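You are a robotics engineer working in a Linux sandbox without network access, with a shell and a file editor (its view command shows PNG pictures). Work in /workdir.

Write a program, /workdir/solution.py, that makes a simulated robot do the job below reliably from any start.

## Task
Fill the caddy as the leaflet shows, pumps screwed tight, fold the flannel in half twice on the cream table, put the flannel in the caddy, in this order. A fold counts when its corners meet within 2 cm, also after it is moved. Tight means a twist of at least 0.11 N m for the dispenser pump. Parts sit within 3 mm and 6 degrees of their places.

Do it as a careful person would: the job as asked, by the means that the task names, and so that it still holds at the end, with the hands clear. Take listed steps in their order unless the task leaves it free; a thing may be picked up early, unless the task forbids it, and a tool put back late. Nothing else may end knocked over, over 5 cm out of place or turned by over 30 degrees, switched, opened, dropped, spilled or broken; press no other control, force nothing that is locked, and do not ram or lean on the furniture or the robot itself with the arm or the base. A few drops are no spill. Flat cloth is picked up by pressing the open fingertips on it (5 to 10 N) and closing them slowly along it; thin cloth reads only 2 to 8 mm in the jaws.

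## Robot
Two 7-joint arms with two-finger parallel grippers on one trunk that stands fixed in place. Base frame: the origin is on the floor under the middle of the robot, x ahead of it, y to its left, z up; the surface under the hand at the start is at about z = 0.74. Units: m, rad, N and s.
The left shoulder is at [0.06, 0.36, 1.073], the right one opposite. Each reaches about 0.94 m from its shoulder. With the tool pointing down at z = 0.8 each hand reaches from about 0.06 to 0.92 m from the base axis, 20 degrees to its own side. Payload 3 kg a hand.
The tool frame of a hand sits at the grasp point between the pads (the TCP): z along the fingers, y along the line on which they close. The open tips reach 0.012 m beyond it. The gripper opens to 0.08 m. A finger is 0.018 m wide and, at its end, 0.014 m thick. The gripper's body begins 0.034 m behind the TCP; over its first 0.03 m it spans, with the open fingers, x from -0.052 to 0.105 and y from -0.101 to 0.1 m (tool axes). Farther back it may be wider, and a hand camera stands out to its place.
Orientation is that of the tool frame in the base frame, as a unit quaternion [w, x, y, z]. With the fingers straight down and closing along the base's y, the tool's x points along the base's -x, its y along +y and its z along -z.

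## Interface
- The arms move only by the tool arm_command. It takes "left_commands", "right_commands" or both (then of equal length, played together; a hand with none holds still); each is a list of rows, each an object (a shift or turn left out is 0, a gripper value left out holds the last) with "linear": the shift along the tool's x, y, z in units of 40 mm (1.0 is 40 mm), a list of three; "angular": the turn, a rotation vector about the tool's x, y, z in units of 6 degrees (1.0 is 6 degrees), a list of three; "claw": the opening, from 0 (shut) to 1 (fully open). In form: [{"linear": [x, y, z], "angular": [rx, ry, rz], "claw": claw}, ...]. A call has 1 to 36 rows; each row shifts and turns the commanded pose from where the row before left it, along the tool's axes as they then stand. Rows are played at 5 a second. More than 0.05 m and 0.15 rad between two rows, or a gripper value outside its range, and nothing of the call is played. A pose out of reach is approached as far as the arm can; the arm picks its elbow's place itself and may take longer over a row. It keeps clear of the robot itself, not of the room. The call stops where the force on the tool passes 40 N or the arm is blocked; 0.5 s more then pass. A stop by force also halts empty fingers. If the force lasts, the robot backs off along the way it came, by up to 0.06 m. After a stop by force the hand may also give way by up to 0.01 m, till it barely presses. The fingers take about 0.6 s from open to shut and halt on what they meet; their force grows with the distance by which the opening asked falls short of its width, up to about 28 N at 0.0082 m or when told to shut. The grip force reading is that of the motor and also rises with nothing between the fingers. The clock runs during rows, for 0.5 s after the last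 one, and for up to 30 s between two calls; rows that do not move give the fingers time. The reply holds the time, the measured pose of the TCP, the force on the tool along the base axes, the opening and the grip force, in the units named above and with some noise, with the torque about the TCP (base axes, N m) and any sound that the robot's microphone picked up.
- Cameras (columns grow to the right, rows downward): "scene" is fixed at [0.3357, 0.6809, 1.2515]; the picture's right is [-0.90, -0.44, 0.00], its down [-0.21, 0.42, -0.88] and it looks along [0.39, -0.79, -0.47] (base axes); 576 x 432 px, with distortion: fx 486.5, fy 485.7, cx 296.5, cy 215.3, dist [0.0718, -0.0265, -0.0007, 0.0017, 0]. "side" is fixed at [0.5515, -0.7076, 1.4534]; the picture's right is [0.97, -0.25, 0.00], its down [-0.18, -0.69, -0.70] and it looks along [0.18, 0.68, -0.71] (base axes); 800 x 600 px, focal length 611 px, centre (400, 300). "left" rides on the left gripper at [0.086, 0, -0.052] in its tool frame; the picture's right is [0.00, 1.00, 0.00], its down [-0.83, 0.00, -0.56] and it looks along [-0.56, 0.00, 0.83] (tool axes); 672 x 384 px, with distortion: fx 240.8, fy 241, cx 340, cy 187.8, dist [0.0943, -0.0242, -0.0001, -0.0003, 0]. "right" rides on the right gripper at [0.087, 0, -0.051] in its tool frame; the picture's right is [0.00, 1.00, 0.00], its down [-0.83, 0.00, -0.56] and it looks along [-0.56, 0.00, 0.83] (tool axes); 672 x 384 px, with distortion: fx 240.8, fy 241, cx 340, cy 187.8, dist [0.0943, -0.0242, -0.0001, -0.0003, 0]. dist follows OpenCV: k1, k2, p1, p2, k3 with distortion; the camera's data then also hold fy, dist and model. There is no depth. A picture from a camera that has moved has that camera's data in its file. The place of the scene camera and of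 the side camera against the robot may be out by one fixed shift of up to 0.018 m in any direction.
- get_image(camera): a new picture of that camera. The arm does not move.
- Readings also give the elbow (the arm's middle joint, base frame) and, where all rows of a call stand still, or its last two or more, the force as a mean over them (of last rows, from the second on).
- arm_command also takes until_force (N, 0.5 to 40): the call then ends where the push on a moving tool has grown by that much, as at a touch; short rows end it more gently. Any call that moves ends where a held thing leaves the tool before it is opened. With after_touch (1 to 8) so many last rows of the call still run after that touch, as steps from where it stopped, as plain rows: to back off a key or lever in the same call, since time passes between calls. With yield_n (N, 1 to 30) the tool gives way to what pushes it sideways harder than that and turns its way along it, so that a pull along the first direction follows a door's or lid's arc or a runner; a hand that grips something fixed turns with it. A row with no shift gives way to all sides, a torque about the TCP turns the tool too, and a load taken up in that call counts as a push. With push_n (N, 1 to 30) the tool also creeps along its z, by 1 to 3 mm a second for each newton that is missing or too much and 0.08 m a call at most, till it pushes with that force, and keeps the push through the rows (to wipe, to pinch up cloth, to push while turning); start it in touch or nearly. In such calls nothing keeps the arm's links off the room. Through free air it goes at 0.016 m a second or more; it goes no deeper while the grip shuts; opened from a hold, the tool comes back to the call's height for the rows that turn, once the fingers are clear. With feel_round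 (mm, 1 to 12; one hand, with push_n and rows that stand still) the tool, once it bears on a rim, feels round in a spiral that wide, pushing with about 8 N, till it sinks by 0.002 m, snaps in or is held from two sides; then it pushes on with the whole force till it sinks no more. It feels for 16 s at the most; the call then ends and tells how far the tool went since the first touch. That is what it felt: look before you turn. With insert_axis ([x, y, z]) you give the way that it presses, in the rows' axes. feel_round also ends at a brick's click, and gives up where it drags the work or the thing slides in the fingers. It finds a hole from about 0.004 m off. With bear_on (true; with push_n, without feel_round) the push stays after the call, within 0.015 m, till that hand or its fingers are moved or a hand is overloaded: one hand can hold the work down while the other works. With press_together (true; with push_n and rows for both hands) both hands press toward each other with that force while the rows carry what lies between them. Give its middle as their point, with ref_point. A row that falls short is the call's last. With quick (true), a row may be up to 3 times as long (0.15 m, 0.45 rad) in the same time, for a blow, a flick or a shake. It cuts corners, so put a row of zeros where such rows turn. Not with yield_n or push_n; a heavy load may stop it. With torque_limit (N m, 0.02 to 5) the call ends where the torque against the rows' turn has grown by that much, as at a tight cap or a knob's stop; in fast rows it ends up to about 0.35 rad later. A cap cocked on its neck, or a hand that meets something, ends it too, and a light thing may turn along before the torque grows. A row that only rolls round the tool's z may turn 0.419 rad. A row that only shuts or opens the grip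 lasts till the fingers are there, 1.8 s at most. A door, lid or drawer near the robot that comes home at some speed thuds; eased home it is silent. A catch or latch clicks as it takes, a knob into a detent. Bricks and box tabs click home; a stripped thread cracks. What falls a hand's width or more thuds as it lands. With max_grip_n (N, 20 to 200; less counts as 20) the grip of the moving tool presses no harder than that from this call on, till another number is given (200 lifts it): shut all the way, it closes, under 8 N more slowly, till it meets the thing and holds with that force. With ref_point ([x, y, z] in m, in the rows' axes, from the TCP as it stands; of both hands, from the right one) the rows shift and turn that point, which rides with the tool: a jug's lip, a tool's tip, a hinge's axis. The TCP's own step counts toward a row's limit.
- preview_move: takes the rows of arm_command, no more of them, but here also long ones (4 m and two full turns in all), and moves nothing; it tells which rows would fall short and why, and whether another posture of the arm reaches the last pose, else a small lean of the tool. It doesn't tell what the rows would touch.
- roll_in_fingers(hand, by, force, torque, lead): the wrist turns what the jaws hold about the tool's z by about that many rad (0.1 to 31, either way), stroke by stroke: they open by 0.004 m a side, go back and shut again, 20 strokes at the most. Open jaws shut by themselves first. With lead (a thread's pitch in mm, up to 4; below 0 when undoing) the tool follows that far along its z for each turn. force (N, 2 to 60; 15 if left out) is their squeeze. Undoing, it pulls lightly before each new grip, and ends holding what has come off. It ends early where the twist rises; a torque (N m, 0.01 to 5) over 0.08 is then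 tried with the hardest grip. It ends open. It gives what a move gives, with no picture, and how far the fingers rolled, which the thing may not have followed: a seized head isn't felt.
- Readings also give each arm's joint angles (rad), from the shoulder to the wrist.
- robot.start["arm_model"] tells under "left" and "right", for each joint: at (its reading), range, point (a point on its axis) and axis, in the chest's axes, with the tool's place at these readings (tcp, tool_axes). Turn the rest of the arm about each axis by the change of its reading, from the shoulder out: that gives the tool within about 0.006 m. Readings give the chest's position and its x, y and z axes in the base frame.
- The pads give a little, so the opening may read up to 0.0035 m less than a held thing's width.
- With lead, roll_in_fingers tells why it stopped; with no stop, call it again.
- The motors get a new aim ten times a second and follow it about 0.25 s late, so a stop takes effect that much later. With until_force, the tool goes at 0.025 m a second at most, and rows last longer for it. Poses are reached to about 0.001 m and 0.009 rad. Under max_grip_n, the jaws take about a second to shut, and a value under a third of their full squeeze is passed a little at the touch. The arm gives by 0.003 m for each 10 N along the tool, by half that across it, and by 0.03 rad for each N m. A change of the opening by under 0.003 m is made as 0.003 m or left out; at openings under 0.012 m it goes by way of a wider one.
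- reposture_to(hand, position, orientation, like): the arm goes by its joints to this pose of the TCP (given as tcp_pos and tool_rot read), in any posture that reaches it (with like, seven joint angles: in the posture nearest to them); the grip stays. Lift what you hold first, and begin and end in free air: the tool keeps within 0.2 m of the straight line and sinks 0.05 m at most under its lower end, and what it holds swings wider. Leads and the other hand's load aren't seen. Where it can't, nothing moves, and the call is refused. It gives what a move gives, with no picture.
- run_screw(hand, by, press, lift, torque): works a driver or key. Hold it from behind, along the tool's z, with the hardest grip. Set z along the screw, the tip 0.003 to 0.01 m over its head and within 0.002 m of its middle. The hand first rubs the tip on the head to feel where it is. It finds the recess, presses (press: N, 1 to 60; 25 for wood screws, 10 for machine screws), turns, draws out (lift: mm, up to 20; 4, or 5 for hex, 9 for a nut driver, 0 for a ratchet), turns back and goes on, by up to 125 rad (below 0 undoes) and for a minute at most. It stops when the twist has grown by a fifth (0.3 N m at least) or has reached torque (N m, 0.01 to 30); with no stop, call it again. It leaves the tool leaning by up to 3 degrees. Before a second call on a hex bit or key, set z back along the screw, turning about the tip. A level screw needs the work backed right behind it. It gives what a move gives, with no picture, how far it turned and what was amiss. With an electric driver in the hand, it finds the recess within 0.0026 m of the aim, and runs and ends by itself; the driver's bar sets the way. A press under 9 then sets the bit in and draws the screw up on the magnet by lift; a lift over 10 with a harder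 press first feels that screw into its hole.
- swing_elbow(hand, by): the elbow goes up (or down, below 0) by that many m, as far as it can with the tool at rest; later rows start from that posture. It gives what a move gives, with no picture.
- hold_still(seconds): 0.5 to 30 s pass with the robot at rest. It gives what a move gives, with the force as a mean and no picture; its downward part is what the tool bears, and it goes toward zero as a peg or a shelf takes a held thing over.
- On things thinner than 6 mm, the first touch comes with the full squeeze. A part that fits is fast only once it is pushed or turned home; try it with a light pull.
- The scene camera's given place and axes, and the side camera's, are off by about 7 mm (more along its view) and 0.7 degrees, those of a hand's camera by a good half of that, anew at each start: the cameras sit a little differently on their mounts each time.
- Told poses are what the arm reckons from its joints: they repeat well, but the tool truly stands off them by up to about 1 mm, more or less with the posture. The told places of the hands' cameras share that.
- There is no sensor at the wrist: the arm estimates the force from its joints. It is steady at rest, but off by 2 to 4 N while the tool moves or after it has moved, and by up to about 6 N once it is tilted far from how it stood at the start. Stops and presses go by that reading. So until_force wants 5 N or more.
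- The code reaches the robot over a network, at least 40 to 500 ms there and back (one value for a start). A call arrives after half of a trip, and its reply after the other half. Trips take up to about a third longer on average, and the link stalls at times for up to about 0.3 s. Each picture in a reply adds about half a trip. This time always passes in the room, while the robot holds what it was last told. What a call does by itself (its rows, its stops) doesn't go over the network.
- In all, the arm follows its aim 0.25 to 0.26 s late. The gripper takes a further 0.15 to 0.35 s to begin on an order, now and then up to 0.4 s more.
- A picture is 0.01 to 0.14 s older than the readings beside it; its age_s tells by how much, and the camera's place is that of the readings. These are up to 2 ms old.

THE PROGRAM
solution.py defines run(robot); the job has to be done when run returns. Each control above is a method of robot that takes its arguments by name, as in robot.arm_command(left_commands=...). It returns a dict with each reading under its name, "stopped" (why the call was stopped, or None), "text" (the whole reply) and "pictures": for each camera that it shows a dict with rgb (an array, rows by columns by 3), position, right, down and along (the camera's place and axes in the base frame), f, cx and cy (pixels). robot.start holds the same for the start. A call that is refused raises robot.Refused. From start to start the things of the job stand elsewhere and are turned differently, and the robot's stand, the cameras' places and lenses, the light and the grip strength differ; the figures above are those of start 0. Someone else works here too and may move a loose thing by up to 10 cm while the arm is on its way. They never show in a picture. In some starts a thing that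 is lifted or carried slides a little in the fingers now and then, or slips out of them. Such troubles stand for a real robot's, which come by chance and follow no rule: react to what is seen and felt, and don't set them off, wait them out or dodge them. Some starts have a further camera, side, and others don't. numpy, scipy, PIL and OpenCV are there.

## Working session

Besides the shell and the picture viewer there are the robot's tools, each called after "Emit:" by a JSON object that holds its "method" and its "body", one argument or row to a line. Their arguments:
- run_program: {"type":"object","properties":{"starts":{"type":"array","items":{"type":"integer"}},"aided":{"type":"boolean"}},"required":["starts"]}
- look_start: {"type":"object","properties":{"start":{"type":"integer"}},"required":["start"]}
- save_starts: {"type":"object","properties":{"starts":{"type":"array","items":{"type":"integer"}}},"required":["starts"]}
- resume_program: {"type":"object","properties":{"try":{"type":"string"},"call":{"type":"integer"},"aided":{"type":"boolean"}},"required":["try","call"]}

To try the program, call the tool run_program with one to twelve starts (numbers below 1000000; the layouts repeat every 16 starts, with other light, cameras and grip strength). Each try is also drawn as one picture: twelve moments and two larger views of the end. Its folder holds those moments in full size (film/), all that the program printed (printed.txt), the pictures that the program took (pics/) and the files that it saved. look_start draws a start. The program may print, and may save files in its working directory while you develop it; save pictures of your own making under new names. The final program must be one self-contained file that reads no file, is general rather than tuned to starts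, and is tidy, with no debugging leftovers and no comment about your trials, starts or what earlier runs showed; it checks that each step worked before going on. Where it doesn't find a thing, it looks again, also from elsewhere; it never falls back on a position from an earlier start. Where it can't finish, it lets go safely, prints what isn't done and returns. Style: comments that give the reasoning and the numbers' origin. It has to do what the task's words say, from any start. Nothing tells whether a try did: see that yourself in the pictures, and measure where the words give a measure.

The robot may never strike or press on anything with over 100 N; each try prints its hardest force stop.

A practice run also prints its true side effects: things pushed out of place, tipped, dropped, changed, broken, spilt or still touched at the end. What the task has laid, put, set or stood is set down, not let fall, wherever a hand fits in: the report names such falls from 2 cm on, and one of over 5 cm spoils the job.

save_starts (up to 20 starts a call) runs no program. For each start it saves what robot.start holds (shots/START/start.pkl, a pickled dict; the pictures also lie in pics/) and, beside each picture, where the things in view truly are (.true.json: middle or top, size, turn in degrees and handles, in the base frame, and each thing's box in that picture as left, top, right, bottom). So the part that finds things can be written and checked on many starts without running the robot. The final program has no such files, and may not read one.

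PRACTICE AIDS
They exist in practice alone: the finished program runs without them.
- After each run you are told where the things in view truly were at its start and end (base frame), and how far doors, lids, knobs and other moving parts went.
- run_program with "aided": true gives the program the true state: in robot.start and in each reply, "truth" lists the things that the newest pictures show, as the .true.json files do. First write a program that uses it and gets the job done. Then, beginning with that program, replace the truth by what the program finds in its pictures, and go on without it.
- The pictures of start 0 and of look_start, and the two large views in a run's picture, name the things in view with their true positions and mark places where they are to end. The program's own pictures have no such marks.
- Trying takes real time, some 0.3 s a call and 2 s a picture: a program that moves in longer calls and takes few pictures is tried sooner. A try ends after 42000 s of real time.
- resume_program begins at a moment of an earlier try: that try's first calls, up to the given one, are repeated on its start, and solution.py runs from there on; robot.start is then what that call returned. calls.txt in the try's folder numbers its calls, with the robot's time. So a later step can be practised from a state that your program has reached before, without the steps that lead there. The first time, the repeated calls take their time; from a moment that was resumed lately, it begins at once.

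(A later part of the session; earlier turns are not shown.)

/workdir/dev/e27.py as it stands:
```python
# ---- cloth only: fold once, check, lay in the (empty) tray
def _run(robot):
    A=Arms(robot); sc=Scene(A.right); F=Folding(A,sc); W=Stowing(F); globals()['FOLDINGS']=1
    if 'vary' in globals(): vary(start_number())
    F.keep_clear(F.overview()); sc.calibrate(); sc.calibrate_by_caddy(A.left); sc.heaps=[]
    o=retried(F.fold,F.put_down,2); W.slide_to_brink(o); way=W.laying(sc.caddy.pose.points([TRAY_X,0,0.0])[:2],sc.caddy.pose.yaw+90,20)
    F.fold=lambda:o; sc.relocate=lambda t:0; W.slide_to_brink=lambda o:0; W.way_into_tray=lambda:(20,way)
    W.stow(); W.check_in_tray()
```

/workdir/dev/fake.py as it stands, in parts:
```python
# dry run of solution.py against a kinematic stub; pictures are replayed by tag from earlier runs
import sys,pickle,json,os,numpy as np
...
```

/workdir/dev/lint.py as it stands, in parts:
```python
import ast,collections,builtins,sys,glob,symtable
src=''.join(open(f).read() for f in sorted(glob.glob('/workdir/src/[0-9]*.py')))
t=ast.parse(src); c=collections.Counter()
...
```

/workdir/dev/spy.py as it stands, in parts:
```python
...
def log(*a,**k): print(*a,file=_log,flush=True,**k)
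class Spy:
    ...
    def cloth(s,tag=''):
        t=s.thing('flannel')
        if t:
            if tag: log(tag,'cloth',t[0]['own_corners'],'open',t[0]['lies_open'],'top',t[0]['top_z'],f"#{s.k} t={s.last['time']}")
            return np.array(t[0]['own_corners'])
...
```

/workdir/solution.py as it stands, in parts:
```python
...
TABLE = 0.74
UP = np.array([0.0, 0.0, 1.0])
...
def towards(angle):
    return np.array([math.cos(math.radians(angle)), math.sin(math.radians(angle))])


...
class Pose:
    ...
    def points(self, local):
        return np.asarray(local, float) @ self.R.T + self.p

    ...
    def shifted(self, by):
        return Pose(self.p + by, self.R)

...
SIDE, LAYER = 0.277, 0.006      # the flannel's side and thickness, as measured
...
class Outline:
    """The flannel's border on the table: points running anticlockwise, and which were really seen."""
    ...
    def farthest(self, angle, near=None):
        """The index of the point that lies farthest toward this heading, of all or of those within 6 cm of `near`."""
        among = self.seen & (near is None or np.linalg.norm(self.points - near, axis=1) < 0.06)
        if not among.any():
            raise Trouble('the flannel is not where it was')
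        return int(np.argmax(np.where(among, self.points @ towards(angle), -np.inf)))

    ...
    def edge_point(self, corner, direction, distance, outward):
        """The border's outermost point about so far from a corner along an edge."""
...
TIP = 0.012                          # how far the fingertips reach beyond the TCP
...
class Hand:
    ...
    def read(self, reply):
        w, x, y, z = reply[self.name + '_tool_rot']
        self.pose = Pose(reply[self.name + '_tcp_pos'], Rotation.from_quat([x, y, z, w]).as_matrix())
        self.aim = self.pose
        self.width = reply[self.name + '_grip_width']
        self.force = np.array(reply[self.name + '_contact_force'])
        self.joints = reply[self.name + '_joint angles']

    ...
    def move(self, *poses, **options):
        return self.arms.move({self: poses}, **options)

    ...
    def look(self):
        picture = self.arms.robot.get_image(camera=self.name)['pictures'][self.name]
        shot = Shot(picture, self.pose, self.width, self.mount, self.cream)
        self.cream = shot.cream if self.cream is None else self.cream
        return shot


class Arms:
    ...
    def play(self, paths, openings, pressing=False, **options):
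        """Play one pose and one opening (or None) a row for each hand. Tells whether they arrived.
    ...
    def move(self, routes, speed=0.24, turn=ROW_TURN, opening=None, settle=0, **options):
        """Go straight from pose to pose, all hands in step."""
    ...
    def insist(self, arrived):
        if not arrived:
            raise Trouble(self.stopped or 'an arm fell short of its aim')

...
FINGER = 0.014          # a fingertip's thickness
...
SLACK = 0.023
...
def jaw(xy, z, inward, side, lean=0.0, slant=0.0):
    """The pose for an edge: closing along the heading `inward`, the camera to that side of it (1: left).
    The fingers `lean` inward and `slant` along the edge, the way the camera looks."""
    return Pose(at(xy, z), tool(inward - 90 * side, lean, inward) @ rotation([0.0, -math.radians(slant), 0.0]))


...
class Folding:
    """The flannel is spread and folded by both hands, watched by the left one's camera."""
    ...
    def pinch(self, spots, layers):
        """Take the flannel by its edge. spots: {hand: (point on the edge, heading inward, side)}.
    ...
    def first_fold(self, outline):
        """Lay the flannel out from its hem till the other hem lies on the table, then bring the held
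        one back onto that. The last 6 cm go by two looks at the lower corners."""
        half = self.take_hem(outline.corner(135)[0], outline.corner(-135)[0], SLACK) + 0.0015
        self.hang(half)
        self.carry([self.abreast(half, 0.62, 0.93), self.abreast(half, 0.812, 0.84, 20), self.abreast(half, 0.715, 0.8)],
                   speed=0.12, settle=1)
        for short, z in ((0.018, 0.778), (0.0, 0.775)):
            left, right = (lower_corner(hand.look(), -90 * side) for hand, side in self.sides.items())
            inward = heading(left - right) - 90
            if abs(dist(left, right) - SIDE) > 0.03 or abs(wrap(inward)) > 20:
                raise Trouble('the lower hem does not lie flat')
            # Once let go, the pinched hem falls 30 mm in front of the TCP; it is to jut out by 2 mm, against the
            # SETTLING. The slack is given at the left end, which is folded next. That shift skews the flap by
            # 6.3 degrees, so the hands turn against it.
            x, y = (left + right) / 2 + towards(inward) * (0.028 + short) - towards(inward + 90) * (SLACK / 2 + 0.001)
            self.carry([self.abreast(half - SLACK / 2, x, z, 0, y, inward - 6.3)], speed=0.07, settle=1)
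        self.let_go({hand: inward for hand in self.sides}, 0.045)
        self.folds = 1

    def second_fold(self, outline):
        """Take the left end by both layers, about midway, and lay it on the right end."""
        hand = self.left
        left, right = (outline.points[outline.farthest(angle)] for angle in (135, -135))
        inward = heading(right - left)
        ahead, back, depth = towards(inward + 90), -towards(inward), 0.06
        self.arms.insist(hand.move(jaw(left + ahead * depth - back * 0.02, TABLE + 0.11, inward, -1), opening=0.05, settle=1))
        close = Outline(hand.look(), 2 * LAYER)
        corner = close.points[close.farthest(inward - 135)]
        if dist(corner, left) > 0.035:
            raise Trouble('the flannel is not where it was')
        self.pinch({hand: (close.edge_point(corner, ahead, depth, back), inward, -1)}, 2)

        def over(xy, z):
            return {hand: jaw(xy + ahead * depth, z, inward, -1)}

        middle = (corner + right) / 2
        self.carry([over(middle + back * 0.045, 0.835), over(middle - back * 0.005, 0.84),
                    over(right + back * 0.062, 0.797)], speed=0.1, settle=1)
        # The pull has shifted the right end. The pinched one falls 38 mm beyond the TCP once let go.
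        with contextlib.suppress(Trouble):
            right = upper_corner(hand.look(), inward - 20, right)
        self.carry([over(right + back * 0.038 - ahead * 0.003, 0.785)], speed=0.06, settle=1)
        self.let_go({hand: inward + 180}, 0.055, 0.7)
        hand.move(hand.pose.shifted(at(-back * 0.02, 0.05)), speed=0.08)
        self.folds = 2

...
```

```bash
cd /workdir; cat src/00_head.py src/45_outline.py src/50_motion.py src/85_stowing.py src/90_run.py
```

```text
"""Fill the basin caddy as its leaflet shows, fold the flannel twice and lay it in the tray."""
import collections
import contextlib
import functools
import heapq
import itertools
import math

import cv2
import numpy as np
from scipy.optimize import least_squares
from scipy.spatial.transform import Rotation


class Trouble(Exception):
    """A step can't be completed."""


def retried(step, recover, tries):
    """Run a step; after a trouble, recover and run it again."""
    for attempt in range(tries):
        try:
            if attempt:
                recover()
            return step()
        except Trouble as trouble:
            if attempt == tries - 1:
                raise
            print('Trying again:', trouble)


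# ---------------------------------------------------------------------------------------------
# The flannel's outline
# ---------------------------------------------------------------------------------------------
SIDE, LAYER = 0.277, 0.006      # the flannel's side and thickness, as measured
PITCH = 0.002                   # the spacing of an outline's points


class Outline:
    """The flannel's border on the table: points running anticlockwise, and which were really seen."""

    def __init__(self, shot, height=LAYER):
        found = blobs(grown(grown(shot.mask('pink'), 1), -1) & shot.table_mask(0.08), 400)
        if not found:
            raise Trouble('the flannel is not in view')
        uv = max(cv2.findContours(found[0].astype(np.uint8), cv2.RETR_EXTERNAL, cv2.CHAIN_APPROX_NONE)[0], key=len)[:, 0]
        seen = shot.inside(uv) & ~grown(shot.fingers, 3)[uv[:, 1], uv[:, 0]]
        uv = sum(np.roll(uv, k, axis=0) for k in range(-2, 3)) / 5
        low, high = (shot.on_level(uv, z)[:, :2] for z in (TABLE, TABLE + height))
        if cv2.contourArea(low.astype(np.float32), oriented=True) < 0:
            low, high, seen = low[::-1], high[::-1], seen[::-1]
        # Of a side that faces the camera the foot is seen against the table, else the upper edge.
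        along = np.roll(low, -4, axis=0) - np.roll(low, 4, axis=0)
        facing = (along[:, ::-1] * [1, -1] * (shot.camera.xy - low)).sum(1) > 0
        points = np.where(facing[:, None], low, high)
        way = np.r_[0, np.cumsum(np.linalg.norm(np.diff(points, axis=0), axis=1))]
        picks = np.searchsorted(way, np.arange(0, way[-1], PITCH))
        self.points, self.seen = points[picks], seen[picks]
        moments = cv2.moments(self.points.astype(np.float32) * 1000)
        self.area = moments['m00'] / 1e6
        self.middle = np.array([moments['m10'], moments['m01']]) / max(moments['m00'], 1e-6) / 1000
        _, sides, self.yaw = cv2.minAreaRect(self.points.astype(np.float32) * 1000)
        self.sides = np.sort(sides) / 1000

    def stretch(self, start, first, last):
        """The points from `first` to `last` m along the border from the point with index `start`."""
        return self.points[(start + np.arange(round(first / PITCH), round(last / PITCH) + 1)) % len(self.points)]

    def farthest(self, angle, near=None):
        """The index of the point that lies farthest toward this heading, of all or of those within 6 cm of `near`."""
        among = self.seen & (near is None or np.linalg.norm(self.points - near, axis=1) < 0.06)
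        if not among.any():
            raise Trouble('the flannel is not where it was')
        return int(np.argmax(np.where(among, self.points @ towards(angle), -np.inf)))

    def tips(self):
        """The border's points (index, angle, heading inward) where it bends by 55 degrees or more."""
        arms = [np.roll(self.points, k, axis=0) - self.points for k in (-15, 15)]
        ahead, behind = (np.degrees(np.arctan2(arm[:, 1], arm[:, 0])) for arm in arms)
        angles = np.where(self.seen, (behind - ahead) % 360, 360.0)
        sharpest = angles == np.min([np.roll(angles, k) for k in range(-15, 16)], axis=0)
        found = np.flatnonzero(sharpest & (angles > 35) & (angles < 125))
        return [(k, angles[k], ahead[k] + angles[k] / 2) for k in found]

    def corner(self, angle, near=None, reach=0.05):
        """The corner toward this heading, where the lines of its two hems cross, and how far the
        border is from being such a square corner (m)."""
        start = self.farthest(angle, near)
        lines, fault = [], 0.0
        for run in (self.stretch(start, -reach, -0.008), self.stretch(start, 0.008, reach)):
            normal = np.linalg.svd(run - run.mean(0))[2][1]
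            lines.append((normal, normal @ run.mean(0)))
            fault = max(fault, np.abs((run - run.mean(0)) @ normal).max())
        skew = abs(lines[0][0] @ lines[1][0])
        if skew > 0.6:
            return self.points[start], reach
        corner = crossing(lines)
        fault = max(fault, dist(corner, self.points[start]) - 0.002, skew * reach / 2)
        return (corner if fault < 0.006 else self.points[start]), fault

    def bow(self, first, last):
        """How far the border between two of its points strays from the straight line."""
        run = self.stretch(first, 0.0, (last - first) % len(self.points) * PITCH)
        return float(np.abs((run - run[0]) @ towards(heading(run[-1] - run[0]) + 90)).max())

    def edge_point(self, corner, direction, distance, outward):
        """The border's outermost point about so far from a corner along an edge."""
        offsets = self.points[self.seen] - corner
        near = offsets[np.abs(offsets @ direction - distance) < 0.015]
        if not len(near):
            raise Trouble("the flannel's edge is not in view")
        return corner + direction * distance + outward * (near @ outward).max()


def upper_corner(shot, angle, near):
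    """The corner toward this heading of the upper of two layers, which from close by hides the lower one's."""
    outline = Outline(shot, 0.0)
    behind = at(outline.points[outline.farthest(angle, near)], TABLE)
    return shot.on_level(shot.project(behind), TABLE + 1.7 * LAYER)[:2]


def lower_corner(shot, inward):
    """From a hand that brings a flap toward the robot: the lower layer's corner on its side.

    The lower hem's foot is seen on the table. The flap's side stands in the upright plane through
    that line, so sight lines are cut with the plane and only those near the table are kept.
    """
    outline = Outline(shot, 0.0)
    u, v = towards(0), towards(inward)
    points = outline.points[outline.seen]
    corner = points[np.argmin(points @ (u + 3 * v))]
    along, across = (points - corner) @ u, (points - corner) @ v
    foot = (along > 0.02) & (along < 0.1) & (np.abs(across) < 0.025)
    if foot.sum() < 20:
        raise Trouble('the lower hem is not in view')
    slope, offset = np.polyfit(along[foot], across[foot], 1)
    u, v = unit(u + slope * v), unit(v - slope * u)
    eye = shot.camera.xy
    share = ((corner - eye) @ v + offset) / np.maximum((points - eye) @ v, 1e-3)
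    cut = eye + (points - eye) * share[:, None]
    low = np.abs((shot.camera.p[2] - TABLE) * (1 - share)) < 0.008
    return u * np.min((cut @ u)[low], initial=corner @ u + 0.02) + v * (corner @ v + offset)


def layer_ends(shot, corner, cream):
    """From a level look past the folded flannel's loose corners: for each layer from the lowest up, the
    upright plane through the camera in which its corner lies, as a normal and an offset along it."""
    cell, right = 0.0005, towards(heading(corner - shot.camera.xy) - 90)
    across, heights = np.meshgrid(np.arange(-0.04, 0.025, cell), np.arange(-0.005, 0.045, cell))
    plane = at(corner, TABLE) + across[..., None] * at(right, 0.0) + heights[..., None] * UP
    rgb = cv2.GaussianBlur(sample(shot.rgb, shot.project(plane)), (0, 0), 0.8)
    # The layers' edges have no sheen, so their hue sets them off even from wood and from the soap.
    logs = np.log((rgb + 4) / cream)
    red, blue = logs[..., 0] - logs[..., 1], logs[..., 2] - logs[..., 1]
    edges = grown(grown((red > 0.12) & (-0.7 * red < blue) & (blue < 1.2 * red), -2), 2)
    layers = [blob for blob in blobs(edges, 200) if blob[:, 0].any()]
    if not layers:
        raise Trouble("the flannel's corners are not in view")
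    ends = np.where(np.any(layers, axis=0), across, across.min()).max(1)
    # Heights count from where the lowest layer's end meets the table.
    foot = np.argmax(ends > np.median(ends[np.abs(heights[:, 0] - LAYER / 2) < 0.002]) - 0.004)
    above = (np.arange(len(ends)) - foot) * cell
    reach = [np.median(ends[np.abs(above - (k + 0.5) * LAYER) < 0.0016]) for k in range(3)]
    # The top layer's corner may curl up, or droop over the one below.
    curled, drooping = ends[above > 3.5 * LAYER].max(), ends[above > 2.7 * LAYER].max()
    reach.append(curled if curled > min(reach) - 0.025 else drooping)
    normals = [towards(heading(corner + right * end - shot.camera.xy) - 90) for end in reach]
    return [(normal, normal @ shot.camera.xy) for normal in normals]


# ---------------------------------------------------------------------------------------------
# Moving the arms
# ---------------------------------------------------------------------------------------------
WIDE = 0.08                          # the gripper's full opening
TIP = 0.012                          # how far the fingertips reach beyond the TCP
ROW_SHIFT, ROW_TURN = 0.048, 8.0     # just under a row's limits of 0.05 m and 0.15 rad
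EYE, EYE_AXIS = np.array([0.086, 0.0, -0.052]), unit([-0.56, 0.0, 0.83])
EYE_TILT = 34.0                      # the angle between the camera's axis and the fingers
# The hand above the fingers: its slim body, the box on its back and the camera on its stalk.
HAND_BODY = np.vstack([shell([-0.032, -0.103, -0.09], [0.032, 0.103, -0.034]),
                       shell([-0.052, -0.045, -0.11], [-0.032, 0.045, -0.05]),
                       shell([0.04, -0.02, -0.09], [0.106, 0.02, -0.034])])
CRUISE = TABLE + 0.15                # over all that stands on the table: a fitted pump is 0.135 high


@functools.lru_cache(maxsize=32)
def gripper(opening):
    """Points all over the hand, in the tool's frame. Above the pads the fingers splay outward."""
    y = opening / 2
    finger = np.vstack([shell([-0.009, y, -0.012], [0.009, y + 0.015, TIP]),
                        shell([-0.012, y + 0.005, -0.034], [0.012, y + 0.026, -0.012])])
    return np.vstack([finger, finger * [1, -1, 1], HAND_BODY])


def viewpoint(target, yaw, tilt, distance, roll=0.0):
    """The hand's pose that has its camera look at the target along `yaw`, `tilt` off the vertical."""
    R = tool(yaw, tilt - EYE_TILT)
    sight = R @ EYE_AXIS
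    R = rotation(sight * math.radians(roll)) @ R
    return Pose(target - distance * sight - R @ EYE, R)


class Hand:
    """One arm with its gripper and camera, as last read."""

    def __init__(self, arms, name):
        self.arms, self.name = arms, name
        start = arms.robot.start
        self.shoulder = np.add(start['chest position'], start['arm_model'][name]['point'][1])
        self.mount, self.cream = np.zeros(6), None
        self.read(start)
        self.first_joints = list(self.joints)

    def read(self, reply):
        w, x, y, z = reply[self.name + '_tool_rot']
        self.pose = Pose(reply[self.name + '_tcp_pos'], Rotation.from_quat([x, y, z, w]).as_matrix())
        self.aim = self.pose
        self.width = reply[self.name + '_grip_width']
        self.force = np.array(reply[self.name + '_contact_force'])
        self.joints = reply[self.name + '_joint angles']

    def outward(self, p):
        return heading(np.subtract(p[:2], self.shoulder[:2]))

    def stretch(self, pose):
        """From shoulder to wrist. By arm_model the wrist is 0.207 behind the TCP and 0.088 aside."""
        z = pose.R[:, 2]
        arm = pose.p - 0.207 * z - self.shoulder
        return math.hypot(arm @ z, np.linalg.norm(arm - (arm @ z) * z) - 0.088)

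    def twist(self, pose):
        """The hand's yaw against the arm, which is what the last joint has to give."""
        z = pose.R[:, 2]
        upright = rotation(np.cross(z, -UP) / np.sinc(math.acos(np.clip(-z[2], -1, 1)) / math.pi)) @ pose.R
        return wrap(heading(-upright[:, 0]) - self.outward(pose.p))

    def reaches(self, pose):
        # The elbow's stop leaves 0.70 m to the wrist. The last joint gives 119 degrees toward the
        # arm's own side and 209 the other way.
        inward = self.twist(pose) * -np.sign(self.shoulder[1])
        return self.stretch(pose) < 0.697 and -113 < inward < 150

    def leaning(self, p, yaw, toward=None, least=0.0):
        """The pose at p with the least lean that is within the arm's reach."""
        toward = self.outward(p) if toward is None else toward
        for lean in np.arange(least, 60.0, 2.0):
            pose = Pose(p, tool(yaw, lean, toward))
            if self.stretch(pose) < 0.695:
                break
        return pose

    def move(self, *poses, **options):
        return self.arms.move({self: poses}, **options)

    def route(self, start, end):
        """The poses that lead from one to the other; a wide turn must go the way the wrist can."""
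        twists = self.twist(start), self.twist(end)
        middle = (start.p + end.p) / 2
        turn = [self.leaning(middle, self.outward(middle) + np.mean(twists))]
        return turn * int(np.ptp(twists) > 140) + [end]

    def overhead(self, pose):
        """The pose raised till the whole hand is at cruising height, as near as the arm reaches."""
        pose = pose.shifted(UP * max(0.0, CRUISE - pose.points(gripper(WIDE))[:, 2].min()))
        while self.stretch(pose) > 0.695:
            pose = pose.shifted(at(towards(self.outward(pose.p)) * -0.003, 0.0))
        return pose

    def travel(self, pose, opening=WIDE):
        """Go up, across and down to a pose with the empty hand; the fingers move only once it is up."""
        up, over = self.overhead(self.pose), self.overhead(pose)
        if dist(up.p, self.pose.p) > 0.002:
            self.arms.insist(self.move(up))
        self.arms.insist(self.move(*self.route(up, over), pose, opening=opening, settle=1))

    def untwist(self):
        """Close to its shoulder the arm may slip into the mirrored posture, with the first and third
        joint wound against each other and no room left. High over the table, that is undone."""
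        if abs(self.joints[0] - self.joints[2]) > 2.4 or self.joints[1] < -0.8:
            x, y, z, w = Rotation.from_matrix(self.pose.R).as_quat().tolist()
            self.arms.call('reposture_to', hand=self.name, position=self.pose.p.tolist(), orientation=[w, x, y, z],
                           like=self.first_joints)

    def grip(self, opening):
        self.arms.grip([self], opening)

    def look(self):
        picture = self.arms.robot.get_image(camera=self.name)['pictures'][self.name]
        shot = Shot(picture, self.pose, self.width, self.mount, self.cream)
        self.cream = shot.cream if self.cream is None else self.cream
        return shot


class Arms:
    """Turns poses into rows of arm_command and keeps the readings."""

    def __init__(self, robot):
        self.robot, self.stopped = robot, None
        self.left, self.right = self.hands = Hand(self, 'left'), Hand(self, 'right')

    def call(self, control, **arguments):
        reply = getattr(self.robot, control)(**arguments)
        self.stopped = reply.get('stopped')
        for hand in self.hands:
            hand.read(reply)
        return reply

    def play(self, paths, openings, pressing=False, **options):
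        """Play one pose and one opening (or None) a row for each hand. Tells whether they arrived.

        Rows count from the commanded pose. In free air that is the measured one; a hand that
        is `pressing` stands off it by what the arm gives, so its aim is remembered.
        """
        for first in range(0, len(openings), 36):
            commands = {}
            for hand, path in paths.items():
                rows, before = [], hand.aim
                for pose, opening in zip(path[first:first + 36], openings[first:first + 36]):
                    row = {'linear': (before.local(pose.p) / 0.04).tolist(),
                           'angular': (rotvec(before.R.T @ pose.R) / math.radians(6)).tolist()}
                    rows.append(row if opening is None else {**row, 'claw': float(np.clip(opening / WIDE, 0, 1))})
                    before = pose
                commands[hand.name + '_commands'] = rows
            ends = {hand: path[:first + 36][-1] for hand, path in paths.items()}
            self.call('arm_command', **commands, **options)
            if self.stopped or any(dist(hand.pose.p, end.p) > 0.009 or hand.pose.angle_to(end) > 5
                                   for hand, end in ends.items()):
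                return False
            for hand, end in ends.items():
                hand.aim = end if pressing else hand.pose
        return True

    def move(self, routes, speed=0.24, turn=ROW_TURN, opening=None, settle=0, **options):
        """Go straight from pose to pose, all hands in step."""
        paths = {hand: [hand.aim] for hand in routes}
        for stage in zip(*routes.values()):
            legs = [(hand, path[-1], pose) for (hand, path), pose in zip(paths.items(), stage)]
            count = math.ceil(max(max(dist(a.p, b.p) / min(speed / 5, ROW_SHIFT), a.angle_to(b) / turn, 1e-6)
                                  for _, a, b in legs))
            for hand, a, b in legs:
                paths[hand] += [a.between(b, k / count) for k in range(1, count + 1)]
        paths = {hand: path[1:] + path[-1:] * settle for hand, path in paths.items()}
        return self.play(paths, [opening] * len(next(iter(paths.values()))), **options)

    def insist(self, arrived):
        if not arrived:
            raise Trouble(self.stopped or 'an arm fell short of its aim')

    def grip(self, hands, opening):
        aims = [hand.aim for hand in hands]
        self.play({hand: [hand.aim] for hand in hands}, [opening])
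        if not self.stopped:
            for hand, aim in zip(hands, aims):
                hand.aim = aim


# ---------------------------------------------------------------------------------------------
# Laying the folded flannel in the tray. A pinch from above would shift its four layers against each
# other. So it is slid part way over the table's edge and clamped by its faces, near the loose corners.
# ---------------------------------------------------------------------------------------------
BRINK = FRONT - 0.004   # the x to which the fingertips go
OVERHANG = 0.034        # so much of the flannel is between the fingers then
CARRY_AT = 0.05         # the grip's distance from the loose corners
CARRY_Y = 0.05          # where along the table's edge that is done: both arms reach it, clear of the caddy
HALF = 0.071            # half the folded flannel's side
LOOSE_GRIP, LET_GO = 0.028, 0.036     # openings: the four layers are 0.024 thick


def clamping(xy, z, inward, lean):
    """The right hand's pose for the flannel's edge, given by the point between its fingertips."""
    pose = jaw(xy, z, inward, -1, lean)
    return pose.shifted(-pose.R[:, 2] * TIP)


def near_edge(outline, inward):
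    """The point of the folded flannel's near edge by which it is carried."""
    corner = outline.points[outline.farthest(inward - 135)]
    return outline.edge_point(corner, towards(inward + 90), CARRY_AT, -towards(inward))


class Stowing:
    """The left hand slides the flannel and the right one carries it."""

    def __init__(self, folding):
        self.folding, self.arms, self.scene = folding, folding.arms, folding.scene
        self.left, self.right = self.arms.hands

    def slide_to_brink(self, outline):
        """Fingertips that sink 7 mm into the stack press with some 4 N, and it follows them as a whole."""
        hand, inward = self.left, wrap(outline.yaw, 90)
        press = Pose([0.08, HALF - CARRY_AT, TABLE + TIP + 0.015], tool(-90))
        start = Pose.standing(*near_edge(outline, inward), inward, 0.0) @ press
        end = press.shifted([BRINK - OVERHANG, CARRY_Y, 0.0])
        self.folding.check_room(hand, start, 0.04)
        hand.travel(start.shifted(UP * 0.025), 0.04)
        self.arms.insist(hand.move(start, speed=0.04, settle=2, pressing=True)
                         and hand.move(end, speed=0.05, turn=2, settle=1, pressing=True))
        hand.move(end.shifted(UP * 0.03), speed=0.1)
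        hand.travel(REST['left'])

    def clamp(self, lean):
        """Come in level round the overhang, close loosely on it, and tip up to `lean` before shutting.
        Till then the layers are free to slide, and they slide back alike when let go at that lean."""
        hand = self.right
        hand.travel(jaw([BRINK - OVERHANG, CARRY_Y], TABLE + 0.12, 0, -1))
        x, y = near_edge(Outline(hand.look(), 4 * LAYER), 0)
        if abs(BRINK - x - OVERHANG) > 0.008 or abs(y - CARRY_Y) > 0.03:
            raise Trouble("the flannel does not jut out over the table's edge as it should")
        clear = [jaw([0.48, y], 0.86, 0, -1, 10), jaw([0.47, y], 0.75, 0, -1, 90)]
        # The overhang droops, so the lower finger comes in 4 cm under the table's top and scoops it up.
        scoop = [clamping([BRINK, y], z, 0, 90) for z in np.linspace(TABLE - 0.002, TABLE + 0.012, 6)]
        arrived = (hand.move(*clear) and hand.move(scoop[0], speed=0.1, settle=1)
                   and self.arms.play({hand: scoop[1:]}, np.linspace(WIDE, LOOSE_GRIP, 6)[1:])
                   and hand.move(clamping([BRINK + 0.003, y], TABLE + 0.016, 0, lean), turn=6))
        if arrived:
            hand.grip(0.0)
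        if not arrived or hand.width < 4 * HELD:
            self.back_off()
            hand.move(clear[0])
            raise Trouble("the flannel's edge could not be taken")
        self.folding.holders = [hand]

    def carry(self, poses, **options):
        self.folding.carry([{self.right: pose} for pose in poses], 4, **options)

    def back_off(self):
        """Open a little and draw the fingers lengthwise off the edge, which then falls flat."""
        hand, self.folding.holders = self.right, []
        hand.grip(LET_GO)
        hand.move(hand.pose.shifted(hand.pose.R[:, 2] * -0.05), speed=0.05)

    def laying(self, middle, inward, lean):
        """Poses that touch the hanging flannel down on its far side and draw it back till it lies flat
        round `middle`. On the way it settles 8 mm to the right. They lean more where they must to reach."""
        edge = middle - towards(inward) * HALF - towards(inward + 90) * (HALF - CARRY_AT - 0.008)
        return [next(filter(self.right.reaches, (clamping(edge + towards(inward) * ahead, TABLE + FLOOR + above, inward, more)
                                                 for more in range(lean, 50, 2))), None)
                for ahead, above in ((0.135, 0.2), (0.135, 0.14), (0.13, 0.112), (0.062, 0.068), (0.036, 0.032))]

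    def way_into_tray(self):
        """The lean, and the laying, that keep the hand off the pumps and their holder. The tray has 2 cm
        to spare on each side; half of that may be used. Under 20 degrees the lowest layer is held ever shorter."""
        caddy, ways = self.scene.caddy.pose, []
        for lean, x, y, turn in itertools.product(range(20, -1, -4), (0, -0.008), (0, 0.008), (0, -6, 6)):
            way = self.laying(caddy.points([TRAY_X + x, y, 0.0])[:2], caddy.yaw + 90 + turn, lean)
            if all(way):
                poses = [*along(way[0], way[1:] + [way[-1].shifted(way[-1].R[:, 2] * -0.05)])]
                room = min(self.scene.room(pose.points(gripper(LET_GO))) for pose in poses)
                ways.append((3000 * max(0.008 - room, 0) - lean + 200 * (y - x) + abs(turn) / 3, room, lean, way))
        _, room, lean, way = min(ways, key=lambda way: way[0], default=(0, 0, 0, None))
        if room <= 0:
            raise Trouble('the hand has no room over the tray')
        return lean, way

    def stow(self):
        hand, outline = self.right, self.folding.fold()
        self.scene.relocate(self.scene.caddy)
        if self.scene.caddy.under(at(outline.middle, TABLE)):     # an interrupted attempt has left it there
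            return
        self.slide_to_brink(outline)
        lean, way = self.way_into_tray()
        self.clamp(lean)
        # The hand follows the flannel's far side as it lifts, so that this isn't dragged over the edge.
        self.carry([jaw([x, hand.pose.p[1]], z, 0, -1, lean * share)
                    for x, z, share in ((0.565, 0.8, 0.8), (0.61, 0.87, 0.3), (0.63, 0.93, 0.0))], speed=0.1)
        # At 1.04 m its lower edge passes over the pumps.
        over = hand.leaning(at(way[0].xy, 1.04), heading(-way[0].R[:, 0]))
        self.carry([hand.pose.raised_to(1.04), over, *way[:2]], speed=0.15, settle=2)
        self.carry(way[2:], speed=0.07, settle=1)
        self.back_off()

    def check_in_tray(self):
        caddy = self.scene.caddy.pose
        outline = Outline(self.scene.view(caddy.points([TRAY_X, 0.0, 0.0])[:2], 0), FLOOR + 4 * LAYER)
        if dist(outline.middle, caddy.points([TRAY_X, 0.0, 0.0])[:2]) > 0.035 or outline.sides[1] > 0.19:
            raise Trouble('the flannel does not lie neatly in the tray')


# ---------------------------------------------------------------------------------------------
# The job
# ---------------------------------------------------------------------------------------------
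def run(robot):
    arms = Arms(robot)
    scene = Scene(arms.right)
    filling, folding = Filling(arms, scene), Folding(arms, scene)
    stowing = Stowing(folding)

    def look_round():
        folding.keep_clear(folding.overview())
        scene.calibrate()
        scene.survey()
        scene.calibrate_by_caddy(arms.left)

    # The leaflet's order: the soap, both bottles, both pumps. The far pump goes first, so that the
    # near one isn't in the hand's way.
    rigid = [('find the things', look_round)]
    rigid += [(f'put the {part.body.name} in its pocket', functools.partial(filling.put_in, part))
              for part in (scene.soap, scene.wash, scene.lotion)]
    rigid += [(f'screw a pump onto the {bottle.body.name}', functools.partial(filling.fit_pump, bottle))
              for bottle in (scene.lotion, scene.wash)]
    steps = [(name, step, filling.recover, filling.set_back, 7) for name, step in rigid]
    steps += [('make room beside the caddy', filling.make_room, filling.recover, filling.set_back, 4),
              ('fold the flannel twice', folding.fold, folding.put_down, folding.put_down, 7),
              ('slide the caddy back', filling.put_back, filling.recover, filling.set_back, 4),
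              ('lay the flannel in the caddy', stowing.stow, folding.put_down, folding.put_down, 4),
              ('see it lie neatly there', stowing.check_in_tray, folding.put_down, folding.put_down, 1)]

    for done, (_, step, recover, let_go, tries) in enumerate(steps):
        try:
            retried(step, recover, tries)
        except (Trouble, robot.Refused) as trouble:
            print(f'Stopped: {trouble}. Not done:', '; '.join(name for name, *_ in steps[done:]))
            with contextlib.suppress(Trouble, robot.Refused):
                let_go()
            break
    for hand in arms.hands:
        with contextlib.suppress(Trouble, robot.Refused):
            hand.travel(REST[hand.name])
```

```bash
cd /workdir; cp -r src src_049; cat > dev/e28.py <<'E'
# ---- ease experiment
def vary(n):
    k=(n//16)%12
    globals().update(SLACK=0.012, EASE=(0.012,0.016)[k%2], EH=[(0.0025,0.004),(0.0025,0.006),(0.004,0.004)][(k//2)%3])
    log('VARY',EASE,EH); print(EASE,EH)
def ease(self,point,inward):
    hand=self.left; h,step=EH
    def stance(width):
        lean=math.degrees(math.asin(step/(width+FINGER))); cos,sin=towards(lean)
        return jaw(point+towards(inward)*(0.008+cos*width/2-TIP*sin),TABLE+h+sin*width/2+TIP*cos,inward,-1,lean)
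    widths=np.arange(0.016,0.016+EASE+0.001,0.004); path=[stance(w) for w in widths]
    self.arms.insist(hand.move(path[0].shifted(UP*0.05),path[0].shifted(UP*0.018),opening=widths[0],settle=1))
    self.arms.insist(hand.move(path[0],speed=0.04,settle=1,pressing=True)); log('  ease force',hand.force,hand.width)
    self.arms.play({hand:[path[0].shifted(UP*0.0002)]+path[1:]+path[-1:]},[*widths[1:],None,None],pressing=True); log('  ease force',hand.force,hand.width)
    hand.move(hand.aim.shifted(UP*0.03),speed=0.06)
Folding.ease=ease
E
cat > /tmp/mk50.py <<'E'
import glob
s=''.join(open(f).read() for f in sorted(glob.glob('src/[0-9]*.py'))+['dev/spy.py','dev/r3.py','dev/e27.py','dev/e28.py'])
def sub(a,b):
    global s
    assert s.count(a)==1,a; s=s.replace(a,b)
sub('inward - 6.3)','inward - 6.3*SLACK/0.023)')
sub('(0.028 + short)','(0.029 + short)')
sub('back * 0.038 - ahead * 0.003','back * 0.037')
sub("""        self.pinch({hand: (close.edge_point(corner, ahead, depth, back), inward, -1)}, 2)
""","""        S.cloth('ease0')
        self.ease(close.edge_point(corner, ahead, 0.025, back), inward)
        self.arms.insist(hand.move(jaw(left + ahead * depth - back * 0.02, TABLE + 0.11, inward, -1), opening=0.05, settle=1))
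        close = Outline(hand.look(), 2 * LAYER); S.cloth('ease1')
        corner = close.points[close.farthest(inward - 135)]
        self.pinch({hand: (close.edge_point(corner, ahead, depth, back), inward, -1)}, 2)
""")
open('solution.py','w').write(s)
E
python3 /tmp/mk50.py; python3 -m py_compile solution.py; python3 -c "print([516+16*k for k in range(12)])"
```

```text
[516, 532, 548, 564, 580, 596, 612, 628, 644, 660, 676, 692]
```

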